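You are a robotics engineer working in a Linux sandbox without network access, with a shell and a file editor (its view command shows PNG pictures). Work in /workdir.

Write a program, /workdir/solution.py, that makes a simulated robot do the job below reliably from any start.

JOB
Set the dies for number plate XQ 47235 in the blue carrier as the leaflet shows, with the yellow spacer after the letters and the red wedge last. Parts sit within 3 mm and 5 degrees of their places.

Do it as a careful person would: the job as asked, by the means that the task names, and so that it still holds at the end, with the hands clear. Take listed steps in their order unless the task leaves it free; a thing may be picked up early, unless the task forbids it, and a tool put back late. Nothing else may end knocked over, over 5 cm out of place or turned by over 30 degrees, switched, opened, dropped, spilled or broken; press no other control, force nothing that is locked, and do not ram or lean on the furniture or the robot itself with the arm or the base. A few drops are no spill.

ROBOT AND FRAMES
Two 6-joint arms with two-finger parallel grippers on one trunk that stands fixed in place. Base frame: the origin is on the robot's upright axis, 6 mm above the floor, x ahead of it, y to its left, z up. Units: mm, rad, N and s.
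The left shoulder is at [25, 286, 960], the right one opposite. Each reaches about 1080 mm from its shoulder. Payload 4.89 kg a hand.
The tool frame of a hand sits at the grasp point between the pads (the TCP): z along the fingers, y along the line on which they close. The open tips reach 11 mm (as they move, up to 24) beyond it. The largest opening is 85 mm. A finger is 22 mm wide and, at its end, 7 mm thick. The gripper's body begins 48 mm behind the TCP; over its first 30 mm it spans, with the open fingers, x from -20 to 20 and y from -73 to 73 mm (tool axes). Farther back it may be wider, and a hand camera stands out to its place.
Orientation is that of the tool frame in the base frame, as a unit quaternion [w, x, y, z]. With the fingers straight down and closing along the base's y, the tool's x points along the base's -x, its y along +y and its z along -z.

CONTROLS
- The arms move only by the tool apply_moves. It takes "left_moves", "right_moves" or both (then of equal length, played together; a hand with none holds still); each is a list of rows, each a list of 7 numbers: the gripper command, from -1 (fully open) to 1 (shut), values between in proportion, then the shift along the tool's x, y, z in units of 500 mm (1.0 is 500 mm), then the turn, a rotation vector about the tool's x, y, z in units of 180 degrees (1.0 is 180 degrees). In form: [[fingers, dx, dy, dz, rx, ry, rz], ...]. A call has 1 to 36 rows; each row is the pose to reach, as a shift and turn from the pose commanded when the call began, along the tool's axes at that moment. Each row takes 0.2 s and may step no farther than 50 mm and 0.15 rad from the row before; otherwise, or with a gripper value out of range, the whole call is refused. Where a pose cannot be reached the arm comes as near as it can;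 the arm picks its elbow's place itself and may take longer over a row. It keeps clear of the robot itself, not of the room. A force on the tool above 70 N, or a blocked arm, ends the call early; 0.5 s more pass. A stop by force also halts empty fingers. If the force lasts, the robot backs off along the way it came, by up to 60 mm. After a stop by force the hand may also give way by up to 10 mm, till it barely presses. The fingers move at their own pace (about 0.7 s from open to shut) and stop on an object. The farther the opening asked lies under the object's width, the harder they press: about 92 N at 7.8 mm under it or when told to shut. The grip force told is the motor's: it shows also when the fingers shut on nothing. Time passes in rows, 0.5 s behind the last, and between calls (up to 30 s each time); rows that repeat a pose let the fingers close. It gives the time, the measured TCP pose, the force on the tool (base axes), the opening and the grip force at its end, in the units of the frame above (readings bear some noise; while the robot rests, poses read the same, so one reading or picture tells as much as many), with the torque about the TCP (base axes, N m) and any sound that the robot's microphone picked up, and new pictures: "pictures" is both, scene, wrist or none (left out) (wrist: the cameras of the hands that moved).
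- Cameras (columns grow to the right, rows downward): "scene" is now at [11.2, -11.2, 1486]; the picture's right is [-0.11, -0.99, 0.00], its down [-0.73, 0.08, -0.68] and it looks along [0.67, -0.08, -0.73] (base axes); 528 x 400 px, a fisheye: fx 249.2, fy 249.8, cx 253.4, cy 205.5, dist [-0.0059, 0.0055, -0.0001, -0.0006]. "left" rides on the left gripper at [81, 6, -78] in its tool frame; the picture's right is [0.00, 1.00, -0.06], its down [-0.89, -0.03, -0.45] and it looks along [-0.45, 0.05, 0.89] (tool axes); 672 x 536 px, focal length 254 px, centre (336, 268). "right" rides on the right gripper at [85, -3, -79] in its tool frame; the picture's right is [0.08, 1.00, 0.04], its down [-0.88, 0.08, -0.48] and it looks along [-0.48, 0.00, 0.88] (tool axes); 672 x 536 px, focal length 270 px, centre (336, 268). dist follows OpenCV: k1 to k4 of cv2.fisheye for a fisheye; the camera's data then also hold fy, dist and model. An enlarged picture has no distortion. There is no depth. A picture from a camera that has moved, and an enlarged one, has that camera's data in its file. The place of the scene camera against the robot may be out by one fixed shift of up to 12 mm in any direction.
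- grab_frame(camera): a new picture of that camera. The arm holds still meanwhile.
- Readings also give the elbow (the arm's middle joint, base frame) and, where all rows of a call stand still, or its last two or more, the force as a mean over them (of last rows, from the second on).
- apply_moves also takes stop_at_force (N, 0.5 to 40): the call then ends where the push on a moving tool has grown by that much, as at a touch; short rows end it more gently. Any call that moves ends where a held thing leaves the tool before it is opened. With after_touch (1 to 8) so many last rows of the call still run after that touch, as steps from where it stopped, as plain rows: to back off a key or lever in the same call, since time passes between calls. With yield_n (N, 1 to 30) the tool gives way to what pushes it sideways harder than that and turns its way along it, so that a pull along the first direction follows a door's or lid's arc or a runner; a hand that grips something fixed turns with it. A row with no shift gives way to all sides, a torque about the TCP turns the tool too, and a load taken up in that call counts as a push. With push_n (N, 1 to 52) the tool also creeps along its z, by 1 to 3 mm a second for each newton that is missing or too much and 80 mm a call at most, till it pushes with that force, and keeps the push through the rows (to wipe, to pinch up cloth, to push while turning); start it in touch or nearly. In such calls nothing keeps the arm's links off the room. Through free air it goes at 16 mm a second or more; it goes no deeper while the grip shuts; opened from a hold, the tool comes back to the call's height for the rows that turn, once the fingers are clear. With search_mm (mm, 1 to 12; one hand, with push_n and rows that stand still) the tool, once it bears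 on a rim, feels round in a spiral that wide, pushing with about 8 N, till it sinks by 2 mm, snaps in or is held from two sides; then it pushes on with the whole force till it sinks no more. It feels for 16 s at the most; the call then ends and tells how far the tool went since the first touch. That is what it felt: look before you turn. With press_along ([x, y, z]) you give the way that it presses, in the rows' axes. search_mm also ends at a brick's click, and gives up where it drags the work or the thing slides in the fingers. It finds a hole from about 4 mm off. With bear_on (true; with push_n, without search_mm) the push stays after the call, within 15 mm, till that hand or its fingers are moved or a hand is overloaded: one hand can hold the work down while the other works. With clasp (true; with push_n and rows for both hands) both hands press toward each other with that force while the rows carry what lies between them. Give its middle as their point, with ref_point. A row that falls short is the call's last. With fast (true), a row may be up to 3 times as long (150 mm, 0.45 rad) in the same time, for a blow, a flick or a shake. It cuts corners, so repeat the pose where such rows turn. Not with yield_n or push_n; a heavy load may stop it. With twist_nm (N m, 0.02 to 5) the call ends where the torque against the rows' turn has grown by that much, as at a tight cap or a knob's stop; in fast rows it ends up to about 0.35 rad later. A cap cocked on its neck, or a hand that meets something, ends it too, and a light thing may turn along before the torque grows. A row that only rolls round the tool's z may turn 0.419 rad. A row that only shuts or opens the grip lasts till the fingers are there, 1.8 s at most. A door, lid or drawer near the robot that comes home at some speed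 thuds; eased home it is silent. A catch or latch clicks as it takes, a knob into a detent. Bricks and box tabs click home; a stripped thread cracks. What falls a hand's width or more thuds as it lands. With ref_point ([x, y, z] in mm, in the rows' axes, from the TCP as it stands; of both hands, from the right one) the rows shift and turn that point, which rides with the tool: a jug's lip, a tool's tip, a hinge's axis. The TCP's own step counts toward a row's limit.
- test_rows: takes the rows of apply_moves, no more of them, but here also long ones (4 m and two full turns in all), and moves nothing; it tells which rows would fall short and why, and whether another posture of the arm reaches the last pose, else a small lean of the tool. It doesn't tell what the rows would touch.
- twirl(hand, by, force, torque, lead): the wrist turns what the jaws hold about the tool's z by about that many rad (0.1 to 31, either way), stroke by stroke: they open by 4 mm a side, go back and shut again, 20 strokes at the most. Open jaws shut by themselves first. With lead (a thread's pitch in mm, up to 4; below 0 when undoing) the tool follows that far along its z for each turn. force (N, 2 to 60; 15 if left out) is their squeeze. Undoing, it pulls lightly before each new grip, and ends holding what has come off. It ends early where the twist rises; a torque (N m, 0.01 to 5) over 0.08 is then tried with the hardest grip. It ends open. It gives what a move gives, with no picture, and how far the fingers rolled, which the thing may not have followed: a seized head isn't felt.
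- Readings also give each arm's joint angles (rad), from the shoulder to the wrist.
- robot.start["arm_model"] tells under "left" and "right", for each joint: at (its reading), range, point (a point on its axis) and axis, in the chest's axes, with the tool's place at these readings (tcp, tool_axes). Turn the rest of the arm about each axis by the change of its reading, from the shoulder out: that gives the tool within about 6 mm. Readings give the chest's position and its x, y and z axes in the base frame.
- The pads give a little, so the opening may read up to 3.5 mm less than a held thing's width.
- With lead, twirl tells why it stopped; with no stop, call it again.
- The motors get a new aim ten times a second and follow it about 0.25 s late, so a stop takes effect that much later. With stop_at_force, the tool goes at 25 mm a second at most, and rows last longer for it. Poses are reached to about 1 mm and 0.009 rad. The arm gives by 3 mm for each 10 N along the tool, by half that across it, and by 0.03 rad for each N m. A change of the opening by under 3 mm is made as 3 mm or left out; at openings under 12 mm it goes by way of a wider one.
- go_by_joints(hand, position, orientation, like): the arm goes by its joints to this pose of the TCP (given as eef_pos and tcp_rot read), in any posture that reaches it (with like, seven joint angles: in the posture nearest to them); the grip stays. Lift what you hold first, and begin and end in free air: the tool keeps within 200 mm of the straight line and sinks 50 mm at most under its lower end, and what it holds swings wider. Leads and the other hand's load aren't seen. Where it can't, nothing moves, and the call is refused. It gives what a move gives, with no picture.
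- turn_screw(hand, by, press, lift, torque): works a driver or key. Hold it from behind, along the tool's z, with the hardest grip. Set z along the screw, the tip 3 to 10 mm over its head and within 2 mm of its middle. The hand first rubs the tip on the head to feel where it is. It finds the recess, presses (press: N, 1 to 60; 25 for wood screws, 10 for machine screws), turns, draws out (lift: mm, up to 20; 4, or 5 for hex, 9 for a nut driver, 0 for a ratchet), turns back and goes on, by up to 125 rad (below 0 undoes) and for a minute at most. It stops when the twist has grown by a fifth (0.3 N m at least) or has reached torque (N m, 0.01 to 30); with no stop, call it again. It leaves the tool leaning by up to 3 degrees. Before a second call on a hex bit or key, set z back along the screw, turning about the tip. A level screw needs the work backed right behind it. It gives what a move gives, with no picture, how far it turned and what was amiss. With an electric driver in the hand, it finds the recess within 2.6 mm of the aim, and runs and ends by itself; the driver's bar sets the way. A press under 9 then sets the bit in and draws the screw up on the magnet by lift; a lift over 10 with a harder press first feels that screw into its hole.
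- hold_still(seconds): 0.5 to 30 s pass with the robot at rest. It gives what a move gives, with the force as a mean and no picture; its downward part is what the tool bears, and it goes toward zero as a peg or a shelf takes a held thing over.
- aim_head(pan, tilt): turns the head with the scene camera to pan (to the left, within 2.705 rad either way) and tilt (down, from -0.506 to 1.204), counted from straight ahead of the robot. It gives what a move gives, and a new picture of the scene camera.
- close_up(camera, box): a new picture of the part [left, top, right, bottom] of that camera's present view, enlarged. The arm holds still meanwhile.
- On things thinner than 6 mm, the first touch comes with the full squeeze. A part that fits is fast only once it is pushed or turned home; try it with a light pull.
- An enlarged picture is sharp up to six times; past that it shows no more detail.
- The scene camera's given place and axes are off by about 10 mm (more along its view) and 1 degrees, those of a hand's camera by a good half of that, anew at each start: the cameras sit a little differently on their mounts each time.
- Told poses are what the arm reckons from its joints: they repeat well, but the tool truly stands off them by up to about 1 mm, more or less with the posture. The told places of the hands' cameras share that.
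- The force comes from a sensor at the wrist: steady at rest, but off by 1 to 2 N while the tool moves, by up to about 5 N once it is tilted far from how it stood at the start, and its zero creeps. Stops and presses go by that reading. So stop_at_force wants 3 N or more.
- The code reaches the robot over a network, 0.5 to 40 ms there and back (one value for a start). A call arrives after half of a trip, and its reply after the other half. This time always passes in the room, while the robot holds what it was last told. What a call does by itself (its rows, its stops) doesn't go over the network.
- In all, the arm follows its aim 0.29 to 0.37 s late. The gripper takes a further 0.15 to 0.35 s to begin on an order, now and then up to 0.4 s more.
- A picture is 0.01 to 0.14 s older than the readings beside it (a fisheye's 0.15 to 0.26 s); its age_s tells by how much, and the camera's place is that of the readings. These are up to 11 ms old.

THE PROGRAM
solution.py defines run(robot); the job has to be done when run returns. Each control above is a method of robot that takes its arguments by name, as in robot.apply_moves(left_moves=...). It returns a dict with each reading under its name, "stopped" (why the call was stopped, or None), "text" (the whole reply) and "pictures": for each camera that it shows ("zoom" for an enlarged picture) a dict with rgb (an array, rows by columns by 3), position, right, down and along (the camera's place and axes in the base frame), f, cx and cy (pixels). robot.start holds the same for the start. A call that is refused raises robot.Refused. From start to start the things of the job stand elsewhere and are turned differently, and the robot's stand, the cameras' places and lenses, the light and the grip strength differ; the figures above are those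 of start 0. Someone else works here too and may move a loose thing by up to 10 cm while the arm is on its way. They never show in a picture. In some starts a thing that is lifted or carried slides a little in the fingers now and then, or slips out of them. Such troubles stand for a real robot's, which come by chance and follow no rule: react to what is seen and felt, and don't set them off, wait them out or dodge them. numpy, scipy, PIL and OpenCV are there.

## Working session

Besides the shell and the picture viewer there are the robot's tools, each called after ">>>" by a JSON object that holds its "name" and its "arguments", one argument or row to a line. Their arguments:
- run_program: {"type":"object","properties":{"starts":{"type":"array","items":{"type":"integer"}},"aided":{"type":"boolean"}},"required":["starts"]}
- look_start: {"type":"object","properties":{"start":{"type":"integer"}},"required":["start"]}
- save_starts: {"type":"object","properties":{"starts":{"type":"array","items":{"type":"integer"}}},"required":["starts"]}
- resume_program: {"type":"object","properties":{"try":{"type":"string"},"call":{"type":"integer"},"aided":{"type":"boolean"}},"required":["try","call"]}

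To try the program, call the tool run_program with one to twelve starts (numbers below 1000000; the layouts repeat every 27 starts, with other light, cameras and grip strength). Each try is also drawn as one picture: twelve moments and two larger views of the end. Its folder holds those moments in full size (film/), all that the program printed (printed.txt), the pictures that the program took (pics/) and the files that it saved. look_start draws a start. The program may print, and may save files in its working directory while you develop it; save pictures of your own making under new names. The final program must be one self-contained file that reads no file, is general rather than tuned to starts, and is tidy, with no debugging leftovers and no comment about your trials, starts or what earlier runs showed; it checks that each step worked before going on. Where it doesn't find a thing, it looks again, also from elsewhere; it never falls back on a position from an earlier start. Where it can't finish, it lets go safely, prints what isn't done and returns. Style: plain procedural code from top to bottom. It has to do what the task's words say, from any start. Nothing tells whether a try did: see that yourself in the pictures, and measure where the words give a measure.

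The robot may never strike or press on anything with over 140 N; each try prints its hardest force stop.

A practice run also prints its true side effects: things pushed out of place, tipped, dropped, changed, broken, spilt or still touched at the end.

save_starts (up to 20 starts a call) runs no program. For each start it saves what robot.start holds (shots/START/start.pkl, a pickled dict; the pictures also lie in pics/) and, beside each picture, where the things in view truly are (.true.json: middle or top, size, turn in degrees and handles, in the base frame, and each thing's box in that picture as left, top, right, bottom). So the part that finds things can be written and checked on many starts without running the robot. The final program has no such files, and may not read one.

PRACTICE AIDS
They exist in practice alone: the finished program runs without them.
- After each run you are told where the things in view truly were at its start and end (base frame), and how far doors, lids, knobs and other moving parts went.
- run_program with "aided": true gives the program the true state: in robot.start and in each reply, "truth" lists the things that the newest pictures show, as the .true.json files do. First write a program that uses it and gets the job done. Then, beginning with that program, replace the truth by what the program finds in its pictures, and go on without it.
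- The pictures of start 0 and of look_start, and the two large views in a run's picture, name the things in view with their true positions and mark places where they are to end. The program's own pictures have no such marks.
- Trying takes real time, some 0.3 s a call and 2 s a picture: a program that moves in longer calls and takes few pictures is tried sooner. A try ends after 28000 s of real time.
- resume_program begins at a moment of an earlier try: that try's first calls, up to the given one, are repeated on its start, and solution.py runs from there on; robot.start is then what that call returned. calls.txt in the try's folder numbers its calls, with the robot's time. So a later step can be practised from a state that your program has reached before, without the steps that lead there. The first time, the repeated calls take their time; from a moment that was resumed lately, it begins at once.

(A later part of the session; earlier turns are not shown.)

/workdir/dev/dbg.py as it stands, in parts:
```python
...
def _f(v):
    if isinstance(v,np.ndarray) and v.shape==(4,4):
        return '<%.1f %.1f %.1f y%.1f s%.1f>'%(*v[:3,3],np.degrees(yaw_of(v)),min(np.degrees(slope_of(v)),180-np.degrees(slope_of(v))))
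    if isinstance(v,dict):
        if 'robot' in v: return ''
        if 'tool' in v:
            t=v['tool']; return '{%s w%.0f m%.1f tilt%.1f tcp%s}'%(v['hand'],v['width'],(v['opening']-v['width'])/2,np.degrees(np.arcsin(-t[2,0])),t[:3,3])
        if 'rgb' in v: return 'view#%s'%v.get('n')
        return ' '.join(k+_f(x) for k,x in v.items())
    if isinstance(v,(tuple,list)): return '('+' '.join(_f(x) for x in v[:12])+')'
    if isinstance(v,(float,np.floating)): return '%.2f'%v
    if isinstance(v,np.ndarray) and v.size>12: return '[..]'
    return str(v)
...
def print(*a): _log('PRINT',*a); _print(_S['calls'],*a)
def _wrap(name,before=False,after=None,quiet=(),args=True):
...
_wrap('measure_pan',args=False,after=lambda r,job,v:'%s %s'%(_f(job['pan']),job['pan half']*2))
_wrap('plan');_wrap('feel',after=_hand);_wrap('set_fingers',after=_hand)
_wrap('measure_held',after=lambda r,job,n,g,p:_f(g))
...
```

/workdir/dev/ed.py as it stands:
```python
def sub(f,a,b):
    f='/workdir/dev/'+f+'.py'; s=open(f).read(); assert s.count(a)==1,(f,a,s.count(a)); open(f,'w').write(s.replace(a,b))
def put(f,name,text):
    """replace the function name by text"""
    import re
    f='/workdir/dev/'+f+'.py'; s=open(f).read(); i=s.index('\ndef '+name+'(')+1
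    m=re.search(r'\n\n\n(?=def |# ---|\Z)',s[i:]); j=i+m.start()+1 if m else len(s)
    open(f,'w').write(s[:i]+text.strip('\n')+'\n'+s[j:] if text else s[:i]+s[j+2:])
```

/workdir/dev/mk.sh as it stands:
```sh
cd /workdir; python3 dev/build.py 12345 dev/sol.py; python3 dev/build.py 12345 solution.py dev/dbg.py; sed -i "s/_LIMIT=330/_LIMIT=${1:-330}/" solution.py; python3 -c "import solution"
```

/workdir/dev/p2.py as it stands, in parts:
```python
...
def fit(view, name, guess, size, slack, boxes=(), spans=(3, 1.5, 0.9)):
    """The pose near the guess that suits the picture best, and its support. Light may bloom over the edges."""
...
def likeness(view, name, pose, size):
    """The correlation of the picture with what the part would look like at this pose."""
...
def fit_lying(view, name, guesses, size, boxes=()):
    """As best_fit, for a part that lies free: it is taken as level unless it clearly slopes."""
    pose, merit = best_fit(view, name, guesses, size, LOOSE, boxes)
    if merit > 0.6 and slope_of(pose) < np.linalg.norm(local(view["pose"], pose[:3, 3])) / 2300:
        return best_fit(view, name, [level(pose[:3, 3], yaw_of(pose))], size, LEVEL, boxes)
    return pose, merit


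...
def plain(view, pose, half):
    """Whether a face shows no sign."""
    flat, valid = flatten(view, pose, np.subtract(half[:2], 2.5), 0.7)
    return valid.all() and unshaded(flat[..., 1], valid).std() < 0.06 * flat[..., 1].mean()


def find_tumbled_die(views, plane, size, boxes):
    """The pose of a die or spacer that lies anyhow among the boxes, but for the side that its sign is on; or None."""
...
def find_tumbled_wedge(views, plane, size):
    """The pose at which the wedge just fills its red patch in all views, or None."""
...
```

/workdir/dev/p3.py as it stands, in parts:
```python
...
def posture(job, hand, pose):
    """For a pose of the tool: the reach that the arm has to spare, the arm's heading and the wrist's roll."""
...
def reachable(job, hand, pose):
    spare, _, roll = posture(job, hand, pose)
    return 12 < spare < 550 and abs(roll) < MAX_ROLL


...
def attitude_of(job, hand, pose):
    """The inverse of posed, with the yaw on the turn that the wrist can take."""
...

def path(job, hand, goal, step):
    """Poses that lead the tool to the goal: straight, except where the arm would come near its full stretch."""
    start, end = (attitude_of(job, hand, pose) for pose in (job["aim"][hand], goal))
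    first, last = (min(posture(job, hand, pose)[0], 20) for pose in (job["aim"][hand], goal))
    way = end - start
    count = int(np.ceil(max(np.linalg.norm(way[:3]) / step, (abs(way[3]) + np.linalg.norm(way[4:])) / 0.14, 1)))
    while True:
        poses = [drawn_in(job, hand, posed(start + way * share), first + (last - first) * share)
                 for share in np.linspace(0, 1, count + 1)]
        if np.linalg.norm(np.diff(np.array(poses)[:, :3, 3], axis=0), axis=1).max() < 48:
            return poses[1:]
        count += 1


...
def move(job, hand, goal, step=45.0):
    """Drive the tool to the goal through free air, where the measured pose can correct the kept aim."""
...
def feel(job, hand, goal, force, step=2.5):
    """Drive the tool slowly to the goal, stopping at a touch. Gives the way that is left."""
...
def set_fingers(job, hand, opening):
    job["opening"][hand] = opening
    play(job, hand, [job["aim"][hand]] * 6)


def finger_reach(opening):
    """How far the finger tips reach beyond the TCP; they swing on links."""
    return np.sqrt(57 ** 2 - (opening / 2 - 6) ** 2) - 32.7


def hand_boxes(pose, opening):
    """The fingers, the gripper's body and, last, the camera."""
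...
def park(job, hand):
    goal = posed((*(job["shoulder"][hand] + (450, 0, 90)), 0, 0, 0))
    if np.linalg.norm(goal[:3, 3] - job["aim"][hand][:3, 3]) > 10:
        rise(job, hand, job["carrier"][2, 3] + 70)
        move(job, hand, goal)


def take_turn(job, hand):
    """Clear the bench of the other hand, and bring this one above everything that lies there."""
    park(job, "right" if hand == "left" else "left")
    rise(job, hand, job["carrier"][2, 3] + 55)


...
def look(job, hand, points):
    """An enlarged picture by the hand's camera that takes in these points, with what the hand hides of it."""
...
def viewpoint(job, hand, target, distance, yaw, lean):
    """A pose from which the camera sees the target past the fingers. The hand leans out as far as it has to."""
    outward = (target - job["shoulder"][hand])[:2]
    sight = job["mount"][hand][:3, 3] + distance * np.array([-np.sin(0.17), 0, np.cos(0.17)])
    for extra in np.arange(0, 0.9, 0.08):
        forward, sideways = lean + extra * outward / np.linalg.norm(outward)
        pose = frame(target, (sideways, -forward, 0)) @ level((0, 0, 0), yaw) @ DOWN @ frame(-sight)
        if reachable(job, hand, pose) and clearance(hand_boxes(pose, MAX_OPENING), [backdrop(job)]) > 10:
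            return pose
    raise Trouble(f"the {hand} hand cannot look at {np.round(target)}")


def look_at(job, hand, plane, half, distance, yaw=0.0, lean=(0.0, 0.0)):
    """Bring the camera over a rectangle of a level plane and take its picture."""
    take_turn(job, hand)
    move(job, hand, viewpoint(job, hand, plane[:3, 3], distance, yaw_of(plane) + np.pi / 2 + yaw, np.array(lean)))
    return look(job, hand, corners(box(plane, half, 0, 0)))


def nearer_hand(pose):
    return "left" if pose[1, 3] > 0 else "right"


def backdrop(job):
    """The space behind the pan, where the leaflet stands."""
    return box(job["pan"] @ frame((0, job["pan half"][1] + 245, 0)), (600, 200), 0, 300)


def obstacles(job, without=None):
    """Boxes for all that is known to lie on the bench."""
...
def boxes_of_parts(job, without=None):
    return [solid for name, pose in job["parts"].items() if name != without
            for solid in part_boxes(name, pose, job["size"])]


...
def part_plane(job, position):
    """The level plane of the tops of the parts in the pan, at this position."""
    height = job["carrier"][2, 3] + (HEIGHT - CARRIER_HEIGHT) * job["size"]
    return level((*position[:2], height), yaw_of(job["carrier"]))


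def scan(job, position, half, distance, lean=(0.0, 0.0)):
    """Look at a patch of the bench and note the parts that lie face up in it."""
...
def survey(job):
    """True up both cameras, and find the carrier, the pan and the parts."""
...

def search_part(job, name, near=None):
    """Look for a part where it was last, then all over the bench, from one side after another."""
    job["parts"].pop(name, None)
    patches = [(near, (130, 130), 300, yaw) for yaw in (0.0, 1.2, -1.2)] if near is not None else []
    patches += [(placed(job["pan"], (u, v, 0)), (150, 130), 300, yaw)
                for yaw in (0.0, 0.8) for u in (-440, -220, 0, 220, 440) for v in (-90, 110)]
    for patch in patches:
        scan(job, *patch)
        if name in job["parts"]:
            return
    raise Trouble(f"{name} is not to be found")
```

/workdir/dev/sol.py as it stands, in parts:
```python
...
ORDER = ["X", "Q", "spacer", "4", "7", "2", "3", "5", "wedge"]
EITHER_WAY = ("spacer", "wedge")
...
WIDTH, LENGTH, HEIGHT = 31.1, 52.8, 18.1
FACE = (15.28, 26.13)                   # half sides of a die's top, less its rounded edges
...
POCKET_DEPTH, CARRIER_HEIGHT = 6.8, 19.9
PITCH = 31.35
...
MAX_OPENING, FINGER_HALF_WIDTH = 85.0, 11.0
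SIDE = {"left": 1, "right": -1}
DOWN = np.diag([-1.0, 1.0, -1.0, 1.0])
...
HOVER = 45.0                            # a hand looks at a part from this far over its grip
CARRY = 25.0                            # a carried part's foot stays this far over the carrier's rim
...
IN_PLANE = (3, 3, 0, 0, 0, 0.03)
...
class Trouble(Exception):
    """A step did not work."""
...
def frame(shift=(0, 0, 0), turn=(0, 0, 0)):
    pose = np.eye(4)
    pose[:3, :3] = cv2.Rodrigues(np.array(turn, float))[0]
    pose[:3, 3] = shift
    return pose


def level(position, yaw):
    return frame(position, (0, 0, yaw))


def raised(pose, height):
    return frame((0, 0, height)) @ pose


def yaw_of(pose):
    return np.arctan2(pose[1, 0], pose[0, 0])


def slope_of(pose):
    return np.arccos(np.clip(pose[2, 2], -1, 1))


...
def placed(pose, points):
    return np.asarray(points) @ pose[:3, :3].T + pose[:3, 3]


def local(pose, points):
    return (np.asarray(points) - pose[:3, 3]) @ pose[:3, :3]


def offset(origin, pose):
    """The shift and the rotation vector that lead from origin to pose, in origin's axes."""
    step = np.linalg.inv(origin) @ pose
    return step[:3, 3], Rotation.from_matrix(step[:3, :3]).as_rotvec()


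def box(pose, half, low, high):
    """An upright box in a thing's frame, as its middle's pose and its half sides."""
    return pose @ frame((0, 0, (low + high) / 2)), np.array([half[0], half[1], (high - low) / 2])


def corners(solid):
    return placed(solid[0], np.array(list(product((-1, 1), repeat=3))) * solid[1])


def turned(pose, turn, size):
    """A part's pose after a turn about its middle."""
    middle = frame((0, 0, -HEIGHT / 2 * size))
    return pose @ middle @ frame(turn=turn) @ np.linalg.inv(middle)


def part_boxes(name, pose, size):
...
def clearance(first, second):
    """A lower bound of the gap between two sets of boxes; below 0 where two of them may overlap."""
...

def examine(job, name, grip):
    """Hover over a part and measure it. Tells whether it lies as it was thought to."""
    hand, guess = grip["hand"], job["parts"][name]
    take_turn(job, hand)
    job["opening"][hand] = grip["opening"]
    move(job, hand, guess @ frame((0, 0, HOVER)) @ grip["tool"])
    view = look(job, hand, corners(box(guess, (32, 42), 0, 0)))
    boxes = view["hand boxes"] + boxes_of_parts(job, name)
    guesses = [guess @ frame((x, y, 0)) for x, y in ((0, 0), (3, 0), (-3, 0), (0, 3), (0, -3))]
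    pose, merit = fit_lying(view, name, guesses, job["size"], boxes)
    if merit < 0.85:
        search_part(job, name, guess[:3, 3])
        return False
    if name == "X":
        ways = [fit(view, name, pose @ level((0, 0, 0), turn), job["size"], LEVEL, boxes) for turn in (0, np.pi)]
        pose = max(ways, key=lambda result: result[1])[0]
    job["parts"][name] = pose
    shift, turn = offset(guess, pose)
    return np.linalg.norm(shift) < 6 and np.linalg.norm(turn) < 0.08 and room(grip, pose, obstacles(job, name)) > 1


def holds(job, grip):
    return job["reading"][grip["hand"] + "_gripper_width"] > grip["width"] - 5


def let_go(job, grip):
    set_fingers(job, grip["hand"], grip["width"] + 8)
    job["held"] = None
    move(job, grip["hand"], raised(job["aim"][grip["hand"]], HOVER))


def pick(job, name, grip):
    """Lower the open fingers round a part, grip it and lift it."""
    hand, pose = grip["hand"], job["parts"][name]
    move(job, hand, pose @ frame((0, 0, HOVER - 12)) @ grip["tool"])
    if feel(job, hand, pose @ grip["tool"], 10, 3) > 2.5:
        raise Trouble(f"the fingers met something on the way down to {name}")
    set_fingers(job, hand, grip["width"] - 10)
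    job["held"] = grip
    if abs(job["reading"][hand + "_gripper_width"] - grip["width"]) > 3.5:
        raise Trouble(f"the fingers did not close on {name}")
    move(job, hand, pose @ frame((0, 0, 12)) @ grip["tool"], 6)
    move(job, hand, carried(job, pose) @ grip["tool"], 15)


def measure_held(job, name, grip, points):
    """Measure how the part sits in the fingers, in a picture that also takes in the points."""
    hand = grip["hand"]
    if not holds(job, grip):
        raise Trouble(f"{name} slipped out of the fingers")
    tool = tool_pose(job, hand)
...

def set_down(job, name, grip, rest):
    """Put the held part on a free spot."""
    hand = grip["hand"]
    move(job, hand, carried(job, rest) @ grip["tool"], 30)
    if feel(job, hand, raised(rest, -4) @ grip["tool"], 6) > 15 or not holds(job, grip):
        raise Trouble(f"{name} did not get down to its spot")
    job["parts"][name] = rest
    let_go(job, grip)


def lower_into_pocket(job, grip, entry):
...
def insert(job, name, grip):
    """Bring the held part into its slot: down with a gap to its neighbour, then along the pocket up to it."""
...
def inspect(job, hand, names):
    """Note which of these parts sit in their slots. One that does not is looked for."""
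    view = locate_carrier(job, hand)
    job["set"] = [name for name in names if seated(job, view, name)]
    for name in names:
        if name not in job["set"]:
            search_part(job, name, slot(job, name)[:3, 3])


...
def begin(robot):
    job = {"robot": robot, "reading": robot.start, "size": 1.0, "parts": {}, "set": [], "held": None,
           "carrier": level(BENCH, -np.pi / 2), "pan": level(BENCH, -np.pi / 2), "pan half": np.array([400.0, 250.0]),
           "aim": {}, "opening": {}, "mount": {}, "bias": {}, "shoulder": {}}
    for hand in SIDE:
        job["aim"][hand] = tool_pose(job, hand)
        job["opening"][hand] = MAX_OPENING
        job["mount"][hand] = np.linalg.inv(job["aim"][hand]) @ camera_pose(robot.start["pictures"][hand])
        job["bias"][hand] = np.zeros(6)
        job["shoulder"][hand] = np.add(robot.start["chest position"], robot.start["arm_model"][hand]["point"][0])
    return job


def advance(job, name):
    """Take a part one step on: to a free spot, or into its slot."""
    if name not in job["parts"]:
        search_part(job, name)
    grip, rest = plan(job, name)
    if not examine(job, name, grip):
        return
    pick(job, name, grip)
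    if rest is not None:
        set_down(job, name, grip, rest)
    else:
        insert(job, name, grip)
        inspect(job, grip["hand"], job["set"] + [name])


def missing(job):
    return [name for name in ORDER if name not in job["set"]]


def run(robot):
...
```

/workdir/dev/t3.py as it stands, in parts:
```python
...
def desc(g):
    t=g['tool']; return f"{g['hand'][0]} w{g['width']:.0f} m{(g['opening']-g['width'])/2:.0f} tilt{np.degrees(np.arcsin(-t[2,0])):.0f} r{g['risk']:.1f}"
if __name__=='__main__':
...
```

```bash
cd /workdir && cat > dev/p4.py <<'E'
# ---------------------------------------------------------------- choosing a grip

def slot(job, name):
    """Where a part belongs."""
    place = (ORDER.index(name) - 4) * PITCH, 0, HEIGHT - POCKET_DEPTH
    return job["carrier"] @ frame(np.multiply(place, job["size"]))


def lowest(job, name, pose):
    return min(corners(solid)[:, 2].min() for solid in part_boxes(name, pose, job["size"]))


def carried(job, pose):
    """A part's pose, lifted to the height at which it is carried."""
    return raised(pose, job["carrier"][2, 3] + CARRY - lowest(job, "spacer", pose))


def hovering(tool, height):
    """The tool, drawn up from a part without moving along the line on which the fingers close."""
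    up = np.array([0, 0, 1]) - tool[2, 1] * tool[:3, 1]
    return frame(height * up / max(up[2], 0.5)) @ tool


def make_grips(job, quarters, skews, settings):
    """Ways to hold a part, by its ends for even quarters.

    A setting is the fingers' tilt round the part's middle, and how far their tips stay short of that middle.
    """
    grips = []
    for hand, quarter, skew, (tilt, short), margin in product(SIDE, quarters, skews, settings, (6.5, 3.5)):
        width = (LENGTH, WIDTH)[quarter % 2] * job["size"]
        tool = (level((0, 0, -HEIGHT / 2 * job["size"]), quarter * np.pi / 2 + skew) @ frame(turn=(0, -tilt, 0))
                @ frame((0, 0, short + finger_reach(width))) @ DOWN)
        kind = (hand, quarter, tilt)
        grips.append({"hand": hand, "tool": tool, "width": width, "opening": width + 2 * margin, "kind": kind,
                      "risk": 40 * abs(skew) + short / 3 - margin / 2 + 2 * job["failed"].count(kind)})
    return grips


def setting_grips(job, name):
    """The grips with which a hand can put a part in its slot: by its ends, with the finger tips over the rim."""
    over_middle = (POCKET_DEPTH - HEIGHT / 2) * job["size"] + 2.2
    settings = [(tilt, (over_middle + FINGER_HALF_WIDTH * abs(np.sin(tilt))) / np.cos(tilt))
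                for tilt in np.radians((0, -8, 8, -15, 15, -22))]
    return [grip for grip in make_grips(job, (0, 2), (0,), settings) if slot_for(job, name, grip) is not None]


def shifting_grips(job, skews):
    """Grips from all round a part, deep and shallow."""
    grips = []
    for quarters, across in (((0, 2), WIDTH), ((1, 3), LENGTH)):
        tilts = np.radians(np.arange(-180, 180, 10))
        surface = job["size"] / 2 / np.maximum(np.abs(np.cos(tilts)) / HEIGHT, np.abs(np.sin(tilts)) / across)
        settings = [(tilt, reach - bite) for tilt, reach in zip(tilts, surface)
                    for bite in (14, 10, 5 + 2 * abs(np.sin(2 * tilt)))]
        grips += make_grips(job, quarters, skews, settings)
    return grips


def from_above(grip, pose):
    tool = pose @ grip["tool"]
    return tool[2, 2] < -0.42 and abs(tool[2, 1]) < 0.72


def in_reach(job, grip, pose):
    hand, tool = grip["hand"], pose @ grip["tool"]
    return (from_above(grip, pose) and reachable(job, hand, tool) and reachable(job, hand, hovering(tool, HOVER))
            and reachable(job, hand, carried(job, pose) @ grip["tool"]))


def room(grip, pose, boxes):
    return clearance(hand_boxes(pose @ grip["tool"], grip["opening"]), boxes)


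def usable(job, grips, pose, boxes):
    """Those grips that reach a part at this pose and have room there, the safest first."""
    def risk(grip):
        tool = pose @ grip["tool"]
        return (grip["risk"] + 7 * slope_of(tool @ DOWN) - min(room(grip, pose, boxes), 3)
                - min(posture(job, grip["hand"], tool)[0], 100) / 100)

    return sorted((grip for grip in grips if in_reach(job, grip, pose) and room(grip, pose, boxes) > 1.5), key=risk)


def sighting(job, grip, place):
    """Where the tool holds a part so that its camera sees the slot in front of the part."""
    tool = carried(job, place) @ grip["tool"]
    return frame(-32 * np.sign(tool[:3, 0] @ place[:3, 0]) * place[:3, 0]) @ tool


def slot_for(job, name, grip):
    """The part's pose in its slot, if the hand can bring it there with this grip."""
    poses = [slot(job, name) @ level((0, 0, 0), turn) for turn in ((0, np.pi) if name in EITHER_WAY else (0,))]
    poses = [pose for pose in poses
             if in_reach(job, grip, pose) and reachable(job, grip["hand"], sighting(job, grip, pose))]
    return min(poses, key=lambda pose: abs(posture(job, grip["hand"], pose @ grip["tool"])[2]), default=None)


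def lie(job, name, roll):
    """The pose of a part that is rolled about its length and rests on the plane z = 0."""
    pose = frame((0, 0, 0), (0, roll, 0)) @ frame((0, 0, HEIGHT / 2 * job["size"]))
    return raised(pose, -lowest(job, name, pose))


def free_spots(job, near, boxes):
    """Frames on the pan's floor at which a part can lie with room all round, the nearest first."""
    half, spots = np.array([WIDTH, LENGTH]) / 2 * job["size"] + 9, []
    for u, v, turn in product(*[np.arange(36 - side, side - 35, 20) for side in job["pan half"]], range(4)):
        spot = job["pan"] @ level((u, v, 0), turn * np.pi / 4)
        if clearance([box(spot, half, 3, 30)], boxes) > 1:
            spots += [spot, spot @ level((0, 0, 0), np.pi)]
    return sorted(spots, key=lambda spot: np.linalg.norm(spot[:2, 3] - near[:2, 3]))


def can_set_down(job, grip, pose, rest, boxes):
    """Whether the hand can take a part from the pose to the rest, keeping clear of the leaflet on its way."""
    if not in_reach(job, grip, rest) or room(grip, rest, boxes) < 1.5:
        return False
    way = path(job, grip["hand"], *(carried(job, part) @ grip["tool"] for part in (pose, rest)), 45)
    return all(clearance(hand_boxes(tool, grip["width"]), [backdrop(job)]) > 0 for tool in way)


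def can_take_up(job, grips, rest, boxes):
    """Whether one of the grips will serve for a part that is set down at about this rest."""
    strays = [level(rest[:3, 3] + (8, 0, 0), turn) @ frame(-rest[:3, 3]) @ rest for turn in (-0.1, 0.1)]
    return any(all(in_reach(job, grip, pose) for pose in strays) and room(grip, rest, boxes) > 2.5 for grip in grips)


def plan(job, name):
    """The next move of a part, as a grip and a pose on the pan; no pose where it can go straight to its slot.

    Otherwise it is laid face up; failing that on a side, or face down, at a spot from where it can be turned on.
    """
    pose, boxes = job["parts"][name], obstacles(job, name)
    onward = setting_grips(job, name)
    for grip in usable(job, onward, pose, boxes):
        return grip, None
    onward = sorted(onward, key=lambda grip: grip["risk"])[:4]
    grips = usable(job, shifting_grips(job, (0, 0.16, -0.16) if slope_of(pose) < 0.1 else (0,)), pose, boxes)
    spots = free_spots(job, slot(job, name), boxes)
    for rolls in ((0,), (np.pi / 2, -np.pi / 2), () if name == "wedge" else (np.pi,)):
        lies = [lie(job, name, roll) for roll in rolls]
        for grip, lying in product(grips, lies):
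            if from_above(grip, lying) and room(grip, lying, [box(np.eye(4), (500, 500), -9, 0)]) > 1.5:
                for rest in (spot @ lying for spot in spots):
                    if can_set_down(job, grip, pose, rest, boxes) and can_take_up(job, onward, rest, boxes):
                        return grip, rest
        onward = [grip for grip in shifting_grips(job, (0,)) if any(clears_floor(grip, lying) for lying in lies)]
    raise Trouble(f"no grip takes {name} from where it lies")


E
PYTHONPATH=dev python3 - <<'E'
from ed import *
sub('p4','''            if from_above(grip, lying) and room(grip, lying, [box(np.eye(4), (500, 500), -9, 0)]) > 1.5:''','''            if clears_floor(grip, lying):''')
sub('p4','''def free_spots(''','''def clears_floor(grip, lying):
    return from_above(grip, lying) and room(grip, lying, [box(np.eye(4), (500, 500), -50, 0)]) > 1.5


def free_spots(''')
sub('p3','''def path(job, hand, goal, step):
    """Poses that lead the tool to the goal: straight, except where the arm would come near its full stretch."""
    start, end = (attitude_of(job, hand, pose) for pose in (job["aim"][hand], goal))
    first, last = (min(posture(job, hand, pose)[0], 20) for pose in (job["aim"][hand], goal))
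''','''def path(job, hand, origin, goal, step):
    """Poses that lead the tool to the goal: straight, except where the arm would come near its full stretch."""
    start, end = (attitude_of(job, hand, pose) for pose in (origin, goal))
    first, last = (min(posture(job, hand, pose)[0], 20) for pose in (origin, goal))
''')
s=open('dev/p3.py').read().replace('path(job, hand, goal, step)','path(job, hand, job["aim"][hand], goal, step)'); open('dev/p3.py','w').write(s)
sub('p3','clearance(hand_boxes(pose, MAX_OPENING), [backdrop(job)]) > 10','clearance(hand_boxes(pose, MAX_OPENING), obstacles(job)) > 10')
put('p3','search_part','''
def find_sign(job, name, pose):
    """A tumbled die can fill its place in four ways. A look at its nearer broad face tells in which, if any."""
    size = job["size"]
    ways = sorted((turned(pose, turn, size) for turn in np.pi * np.eye(4, 3)), key=lambda way: way[:3, 2] @ (1, 0, -2))
    face, normal = ways[0], ways[0][:3, 2]
    view = look_at(job, nearer_hand(face), level(face[:3, 3], yaw_of(job["carrier"])), (50, 50), 230, 0.0,
                   -0.8 * normal[:2])
    scores = [max(likeness(view, name, way @ frame((x, y, 0)), size) for x, y in product((-1.2, 0, 1.2), repeat=2))
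              for way in ways[:2]]
    well_lit = normal[2] > 0.7
    if max(scores) > (0.85 if well_lit else 0.45):
        return ways[np.argmax(scores)]
    return ways[2] if not well_lit or plain(view, face, np.multiply(FACE, size)) else None


def search_part(job, name, hints):
    """Look for a part near each hinted position, then all over the bench: from above first, then from aslant."""
    job["parts"].pop(name, None)
    patches = placed(job["pan"], list(product(range(-450, 451, 180), (-110, 90), (0,))))
    for position in [*hints, *sorted(patches, key=lambda patch: np.linalg.norm(patch - hints[0]))]:
        views = []
        for lean in ((0, 0), (0.55, 0), (0, 0.5), (0, -0.5)):
            views.append(scan(job, position, (130, 130), 300, lean))
            if name in job["parts"]:
                return
        plane = part_plane(job, position)
        if name == "wedge":
            pose = find_tumbled_wedge(views, plane, job["size"])
        else:
            pose = find_tumbled_die(views, plane, job["size"], obstacles(job))
            pose = None if pose is None else find_sign(job, name, pose)
        if pose is not None:
            job["parts"][name] = pose
            return
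    raise Trouble(f"{name} is not to be found")
''')
put('p5','examine','''
def examine(job, name, grip):
    """Hover over a part and measure it, if its top shows from there. Tells whether the grip can go ahead."""
    hand, guess, size = grip["hand"], job["parts"][name], job["size"]
    tool = hovering(guess @ grip["tool"], HOVER)
    take_turn(job, hand)
    job["opening"][hand] = grip["opening"]
    move(job, hand, tool)
    eye = local(guess, (tool @ job["mount"][hand])[:3, 3])
    if eye[2] < 0.55 * np.linalg.norm(eye) or slope_of(guess) > 0.9:
        return True
    view = look(job, hand, corners(box(guess, (32, 42), 0, 0)))
    boxes = view["hand boxes"] + boxes_of_parts(job, name)
    guesses = [guess @ frame((x, y, 0)) for x, y in ((0, 0), (3, 0), (-3, 0), (0, 3), (0, -3))]
    pose, merit = fit_lying(view, name, guesses, size, boxes)
    if merit < 0.85:
        job["failed"].append(grip["kind"])
        search_part(job, name, [guess[:3, 3]])
        return False
    if name == "X":
        ways = [pose, fit_lying(view, name, [pose @ level((0, 0, 0), np.pi)], size, boxes)[0]]
        pose = max(ways, key=lambda way: fit(view, name, way, size, IN_PLANE, boxes)[1] - slope_of(way))
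    job["parts"][name] = pose
    shift, turn = offset(guess, pose)
    return np.linalg.norm(shift) < 6 and np.linalg.norm(turn) < 0.08 and room(grip, pose, obstacles(job, name)) > 1
''')
put('p5','pick','''
def pick(job, name, grip):
    """Lower the open fingers round a part, grip it and lift it."""
    hand, pose = grip["hand"], job["parts"][name]
    tool = pose @ grip["tool"]
    move(job, hand, hovering(tool, HOVER - 12))
    if feel(job, hand, tool, 10, 3) > 2.5:
        move(job, hand, hovering(tool, HOVER), 15)
        raise Trouble(f"the fingers met something on the way down to {name}")
    set_fingers(job, hand, grip["width"] - 10)
    if abs(job["reading"][hand + "_gripper_width"] - grip["width"]) > 3.5:
        set_fingers(job, hand, grip["opening"])
        move(job, hand, hovering(tool, HOVER), 15)
        raise Trouble(f"the fingers did not close on {name}")
    job["held"] = grip
    move(job, hand, raised(tool, 12), 6)
    if lowest(job, name, pose) + 12 < job["carrier"][2, 3] + CARRY:
        move(job, hand, carried(job, pose) @ grip["tool"], 15)
''')
put('p5','set_down','''
def set_down(job, name, grip, rest):
    """Put the held part on a free spot."""
    hand = grip["hand"]
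    move(job, hand, carried(job, rest) @ grip["tool"], 30)
    if feel(job, hand, raised(rest, -5) @ grip["tool"], 6) > 17 or not holds(job, grip):
        raise Trouble(f"{name} did not get down to its spot")
    job["parts"][name] = rest
    let_go(job, grip)
''')
put('p5','recover','''
def put_aside(job, name):
    """After a failed step, put down what is still held: on a free spot, or else where it is."""
    grip = job["held"]
    hand, boxes = grip["hand"], obstacles(job, name)
    pose = job["aim"][hand] @ np.linalg.inv(grip["tool"])
    if holds(job, grip):
        lies = [lie(job, name, roll) for roll in (0, np.pi / 2, -np.pi / 2, np.pi)]
        rests = (spot @ lying for lying in lies if clears_floor(grip, lying) for spot in free_spots(job, pose, boxes))
        try:
            move(job, hand, carried(job, pose) @ grip["tool"], 10)
            set_down(job, name, grip, next(rest for rest in rests if can_set_down(job, grip, pose, rest, boxes)))
            return
        except (Trouble, StopIteration):
            if holds(job, grip):
                feel(job, hand, raised(job["aim"][hand], -70), 6)
    let_go(job, grip)


def recover(job, name):
    """Free the hand, and forget where the part was: it will be looked for along the way that it was carried."""
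    grip = job["held"]
    if grip is not None:
        put_aside(job, name)
    if name in job["parts"] and name not in job["set"]:
        first = job["parts"].pop(name)[:3, 3]
        last = first if grip is None else job["aim"][grip["hand"]][:3, 3]
        length = np.linalg.norm((first - last)[:2]) + 1
        job["hints"][name] = [last + (first - last) * min(back / length, 1) for back in np.arange(50, length + 80, 160)]
''')
sub('p5','''            search_part(job, name, slot(job, name)[:3, 3])''','''            search_part(job, name, [slot(job, name)[:3, 3]])''')
sub('p5','''"held": None,
''','''"held": None,
           "failed": [], "hints": {},
''')
put('p5','advance','''
def advance(job, name):
    """Take a part one step on: to a free spot, or into its slot."""
    if name not in job["parts"]:
        search_part(job, name, job["hints"].get(name, [job["pan"][:3, 3]]))
    grip, rest = plan(job, name)
    job["failed"].append(grip["kind"])
    if examine(job, name, grip):
        upright = slope_of(job["parts"][name]) < 0.9
        pick(job, name, grip)
        if rest is None:
            insert(job, name, grip)
            inspect(job, grip["hand"], job["set"] + [name])
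        else:
            set_down(job, name, grip, rest)
            if not upright:
                search_part(job, name, [rest[:3, 3]])
    job["failed"].pop()
''')
put('p5','run','''
def set_parts(job):
    """Work on the first part that is missing from the row, till none is."""
    steps = dict.fromkeys(ORDER, 0)
    while missing(job):
        name = missing(job)[0]
        if steps[name] == 0:
            job["failed"].clear()
        steps[name] += 1
        if steps[name] > 16:
            raise Trouble(f"too many attempts at {name}")
        try:
            advance(job, name)
        except (Trouble, job["robot"].Refused) as trouble:
            print(f"Trying again: {trouble}.")
            recover(job, name)


def run(robot):
    job = begin(robot)
    try:
        survey(job)
        set_parts(job)
    except (Trouble, robot.Refused) as trouble:
        print(f"Giving up: {trouble}.")
    for hand in SIDE:
        try:
            park(job, hand)
        except (Trouble, robot.Refused) as trouble:
            print(f"Not parked: {trouble}.")
    print(f"Not set: {', '.join(missing(job))}." if missing(job) else "All nine parts sit in their slots.")
''')
sub('dbg',"""_wrap('plan');""","""_wrap('find_tumbled_die',args=False);_wrap('find_tumbled_wedge',args=False);_wrap('find_sign');_wrap('plan');""")
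sub('dbg',"min(np.degrees(slope_of(v)),180-np.degrees(slope_of(v)))","np.degrees(slope_of(v))")
sub('dbg',"np.degrees(np.arcsin(-t[2,0]))","np.degrees(np.arctan2(-t[2,0],-t[2,2]))")
sub('t3',"np.degrees(np.arcsin(-t[2,0]))","np.degrees(np.arctan2(-t[2,0],-t[2,2]))")
E
bash dev/mk.sh; python3 dev/t3.py 0 1 2 3 4 5 7 8 10 11 12 13 14 15 16 17 18 19 | grep -E "RELAY|FAIL|^[0-9]" | cut -c1-200
```

```text
0 [764.  70. 759.] 0.3s
1 [ 875. -153.  756.] 1.8s
   Q:l w53 m6 tilt-0 r-4.9 from[-290.   -4.   -2.] RELAY[-90. -82.] r w53 m6 tilt-0 r-3.3
   spacer:l w53 m6 tilt30 r-2.0 from[-196.  110.   -2.] RELAY[-70. -82.] r w53 m6 tilt-0 r-3.3
   5:l w53 m6 tilt30 r-4.4 from[-288.  125.   -2.] RELAY[ 90. -82.] r w53 m6 tilt-0 r-3.3
2 [812. -82. 760.] 0.3s
3 [864. 158. 758.] 2.9s
   Q:r w55 m4 tilt-40 r0.0 from[223. 141.  -2.] RELAY[-100.  -92.] l w55 m6 tilt-0 r-3.3
   spacer:r w55 m6 tilt-0 r-4.8 from[293.   3.  -2.] RELAY[ 20. -92.] l w55 m6 tilt-0 r-3.3
   7:r w55 m6 tilt-0 r-4.8 from[321. -72.  -2.] RELAY[ 20. -92.] l w55 m6 tilt-0 r-3.3
   wedge:l w55 m6 tilt-30 r-4.3 from[132. 115.  -2.] RELAY[200. -52.] l w55 m6 tilt8 r-2.8
4 [794.  64. 759.] 0.3s
5 [806.   5. 760.] 1.2s
   spacer:r w31 m7 tilt-0 r-4.9 from[181. 101.  -2.] RELAY[151.  98.] r w52 m6 tilt-0 r-3.3
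7 [765. 100. 768.] 0.3s
8 [791. -37. 773.] 1.0s
   3:l w52 m6 tilt10 r-3.5 from[-453.  192.   -7.] RELAY[ 66. -78.] r w52 m6 tilt-0 r-3.3
10 [821. 147. 767.] 2.2s
   Q:l w31 m7 tilt-0 r-4.9 from[-435.  -38.   -7.] RELAY[-94. 102.] l w53 m6 tilt-0 r-3.3
   2:r w31 m7 tilt20 r-4.7 from[181. 116.  -2.] RELAY[206. -38.] l w53 m6 tilt-0 r-3.3
   5:r w53 m6 tilt10 r-4.8 from[260. 114.  -2.] RELAY[ 86. -78.] l w53 m6 tilt-0 r-3.3
11 [776.  42. 762.] 0.3s
12 [792.  19. 770.] 0.3s
13 [763. -37. 757.] 0.4s
14 [801. -33. 766.] 1.0s
   5:l w56 m6 tilt-0 r-4.7 from[-466.  149.   -7.] RELAY[102. -94.] r w56 m6 tilt-0 r-3.3
15 [847.  60. 774.] 0.8s
   Q:r w52 m6 tilt-20 r-4.8 from[ 83. 102.  -2.] RELAY[-94. -78.] l w52 m6 tilt-0 r-3.3
16 [848. -54. 768.] 3.2s
   7:r w32 m6 tilt-0 r-4.8 from[327. -84.  -2.] RELAY[186. -81.] r w54 m6 tilt-0 r-3.3
   3:l w54 m6 tilt-0 r-4.8 from[-356.   48.   -2.] RELAY[ 66. -80.] r w54 m6 tilt-0 r-3.3
   5:l w54 m6 tilt-0 r-4.8 from[-268.   97.   -2.] RELAY[ 66. -80.] r w54 m6 tilt-0 r-3.3
   wedge:l w32 m6 tilt20 r-4.6 from[-69. 111.  -2.] RELAY[186. -81.] r w54 m6 tilt-0 r-3.3
17 [808. -22. 762.] 0.3s
18 [820. 106. 756.] 1.7s
   X:r w54 m7 tilt-0 r-4.9 from[306.  -7.  -2.] RELAY[-74. -78.] l w54 m7 tilt-0 r-3.3
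   Q:r w54 m7 tilt-0 r-4.9 from[339. 109.  -2.] RELAY[-74. -78.] l w54 m7 tilt-0 r-3.3
19 [771.  23. 774.] 0.3s
```

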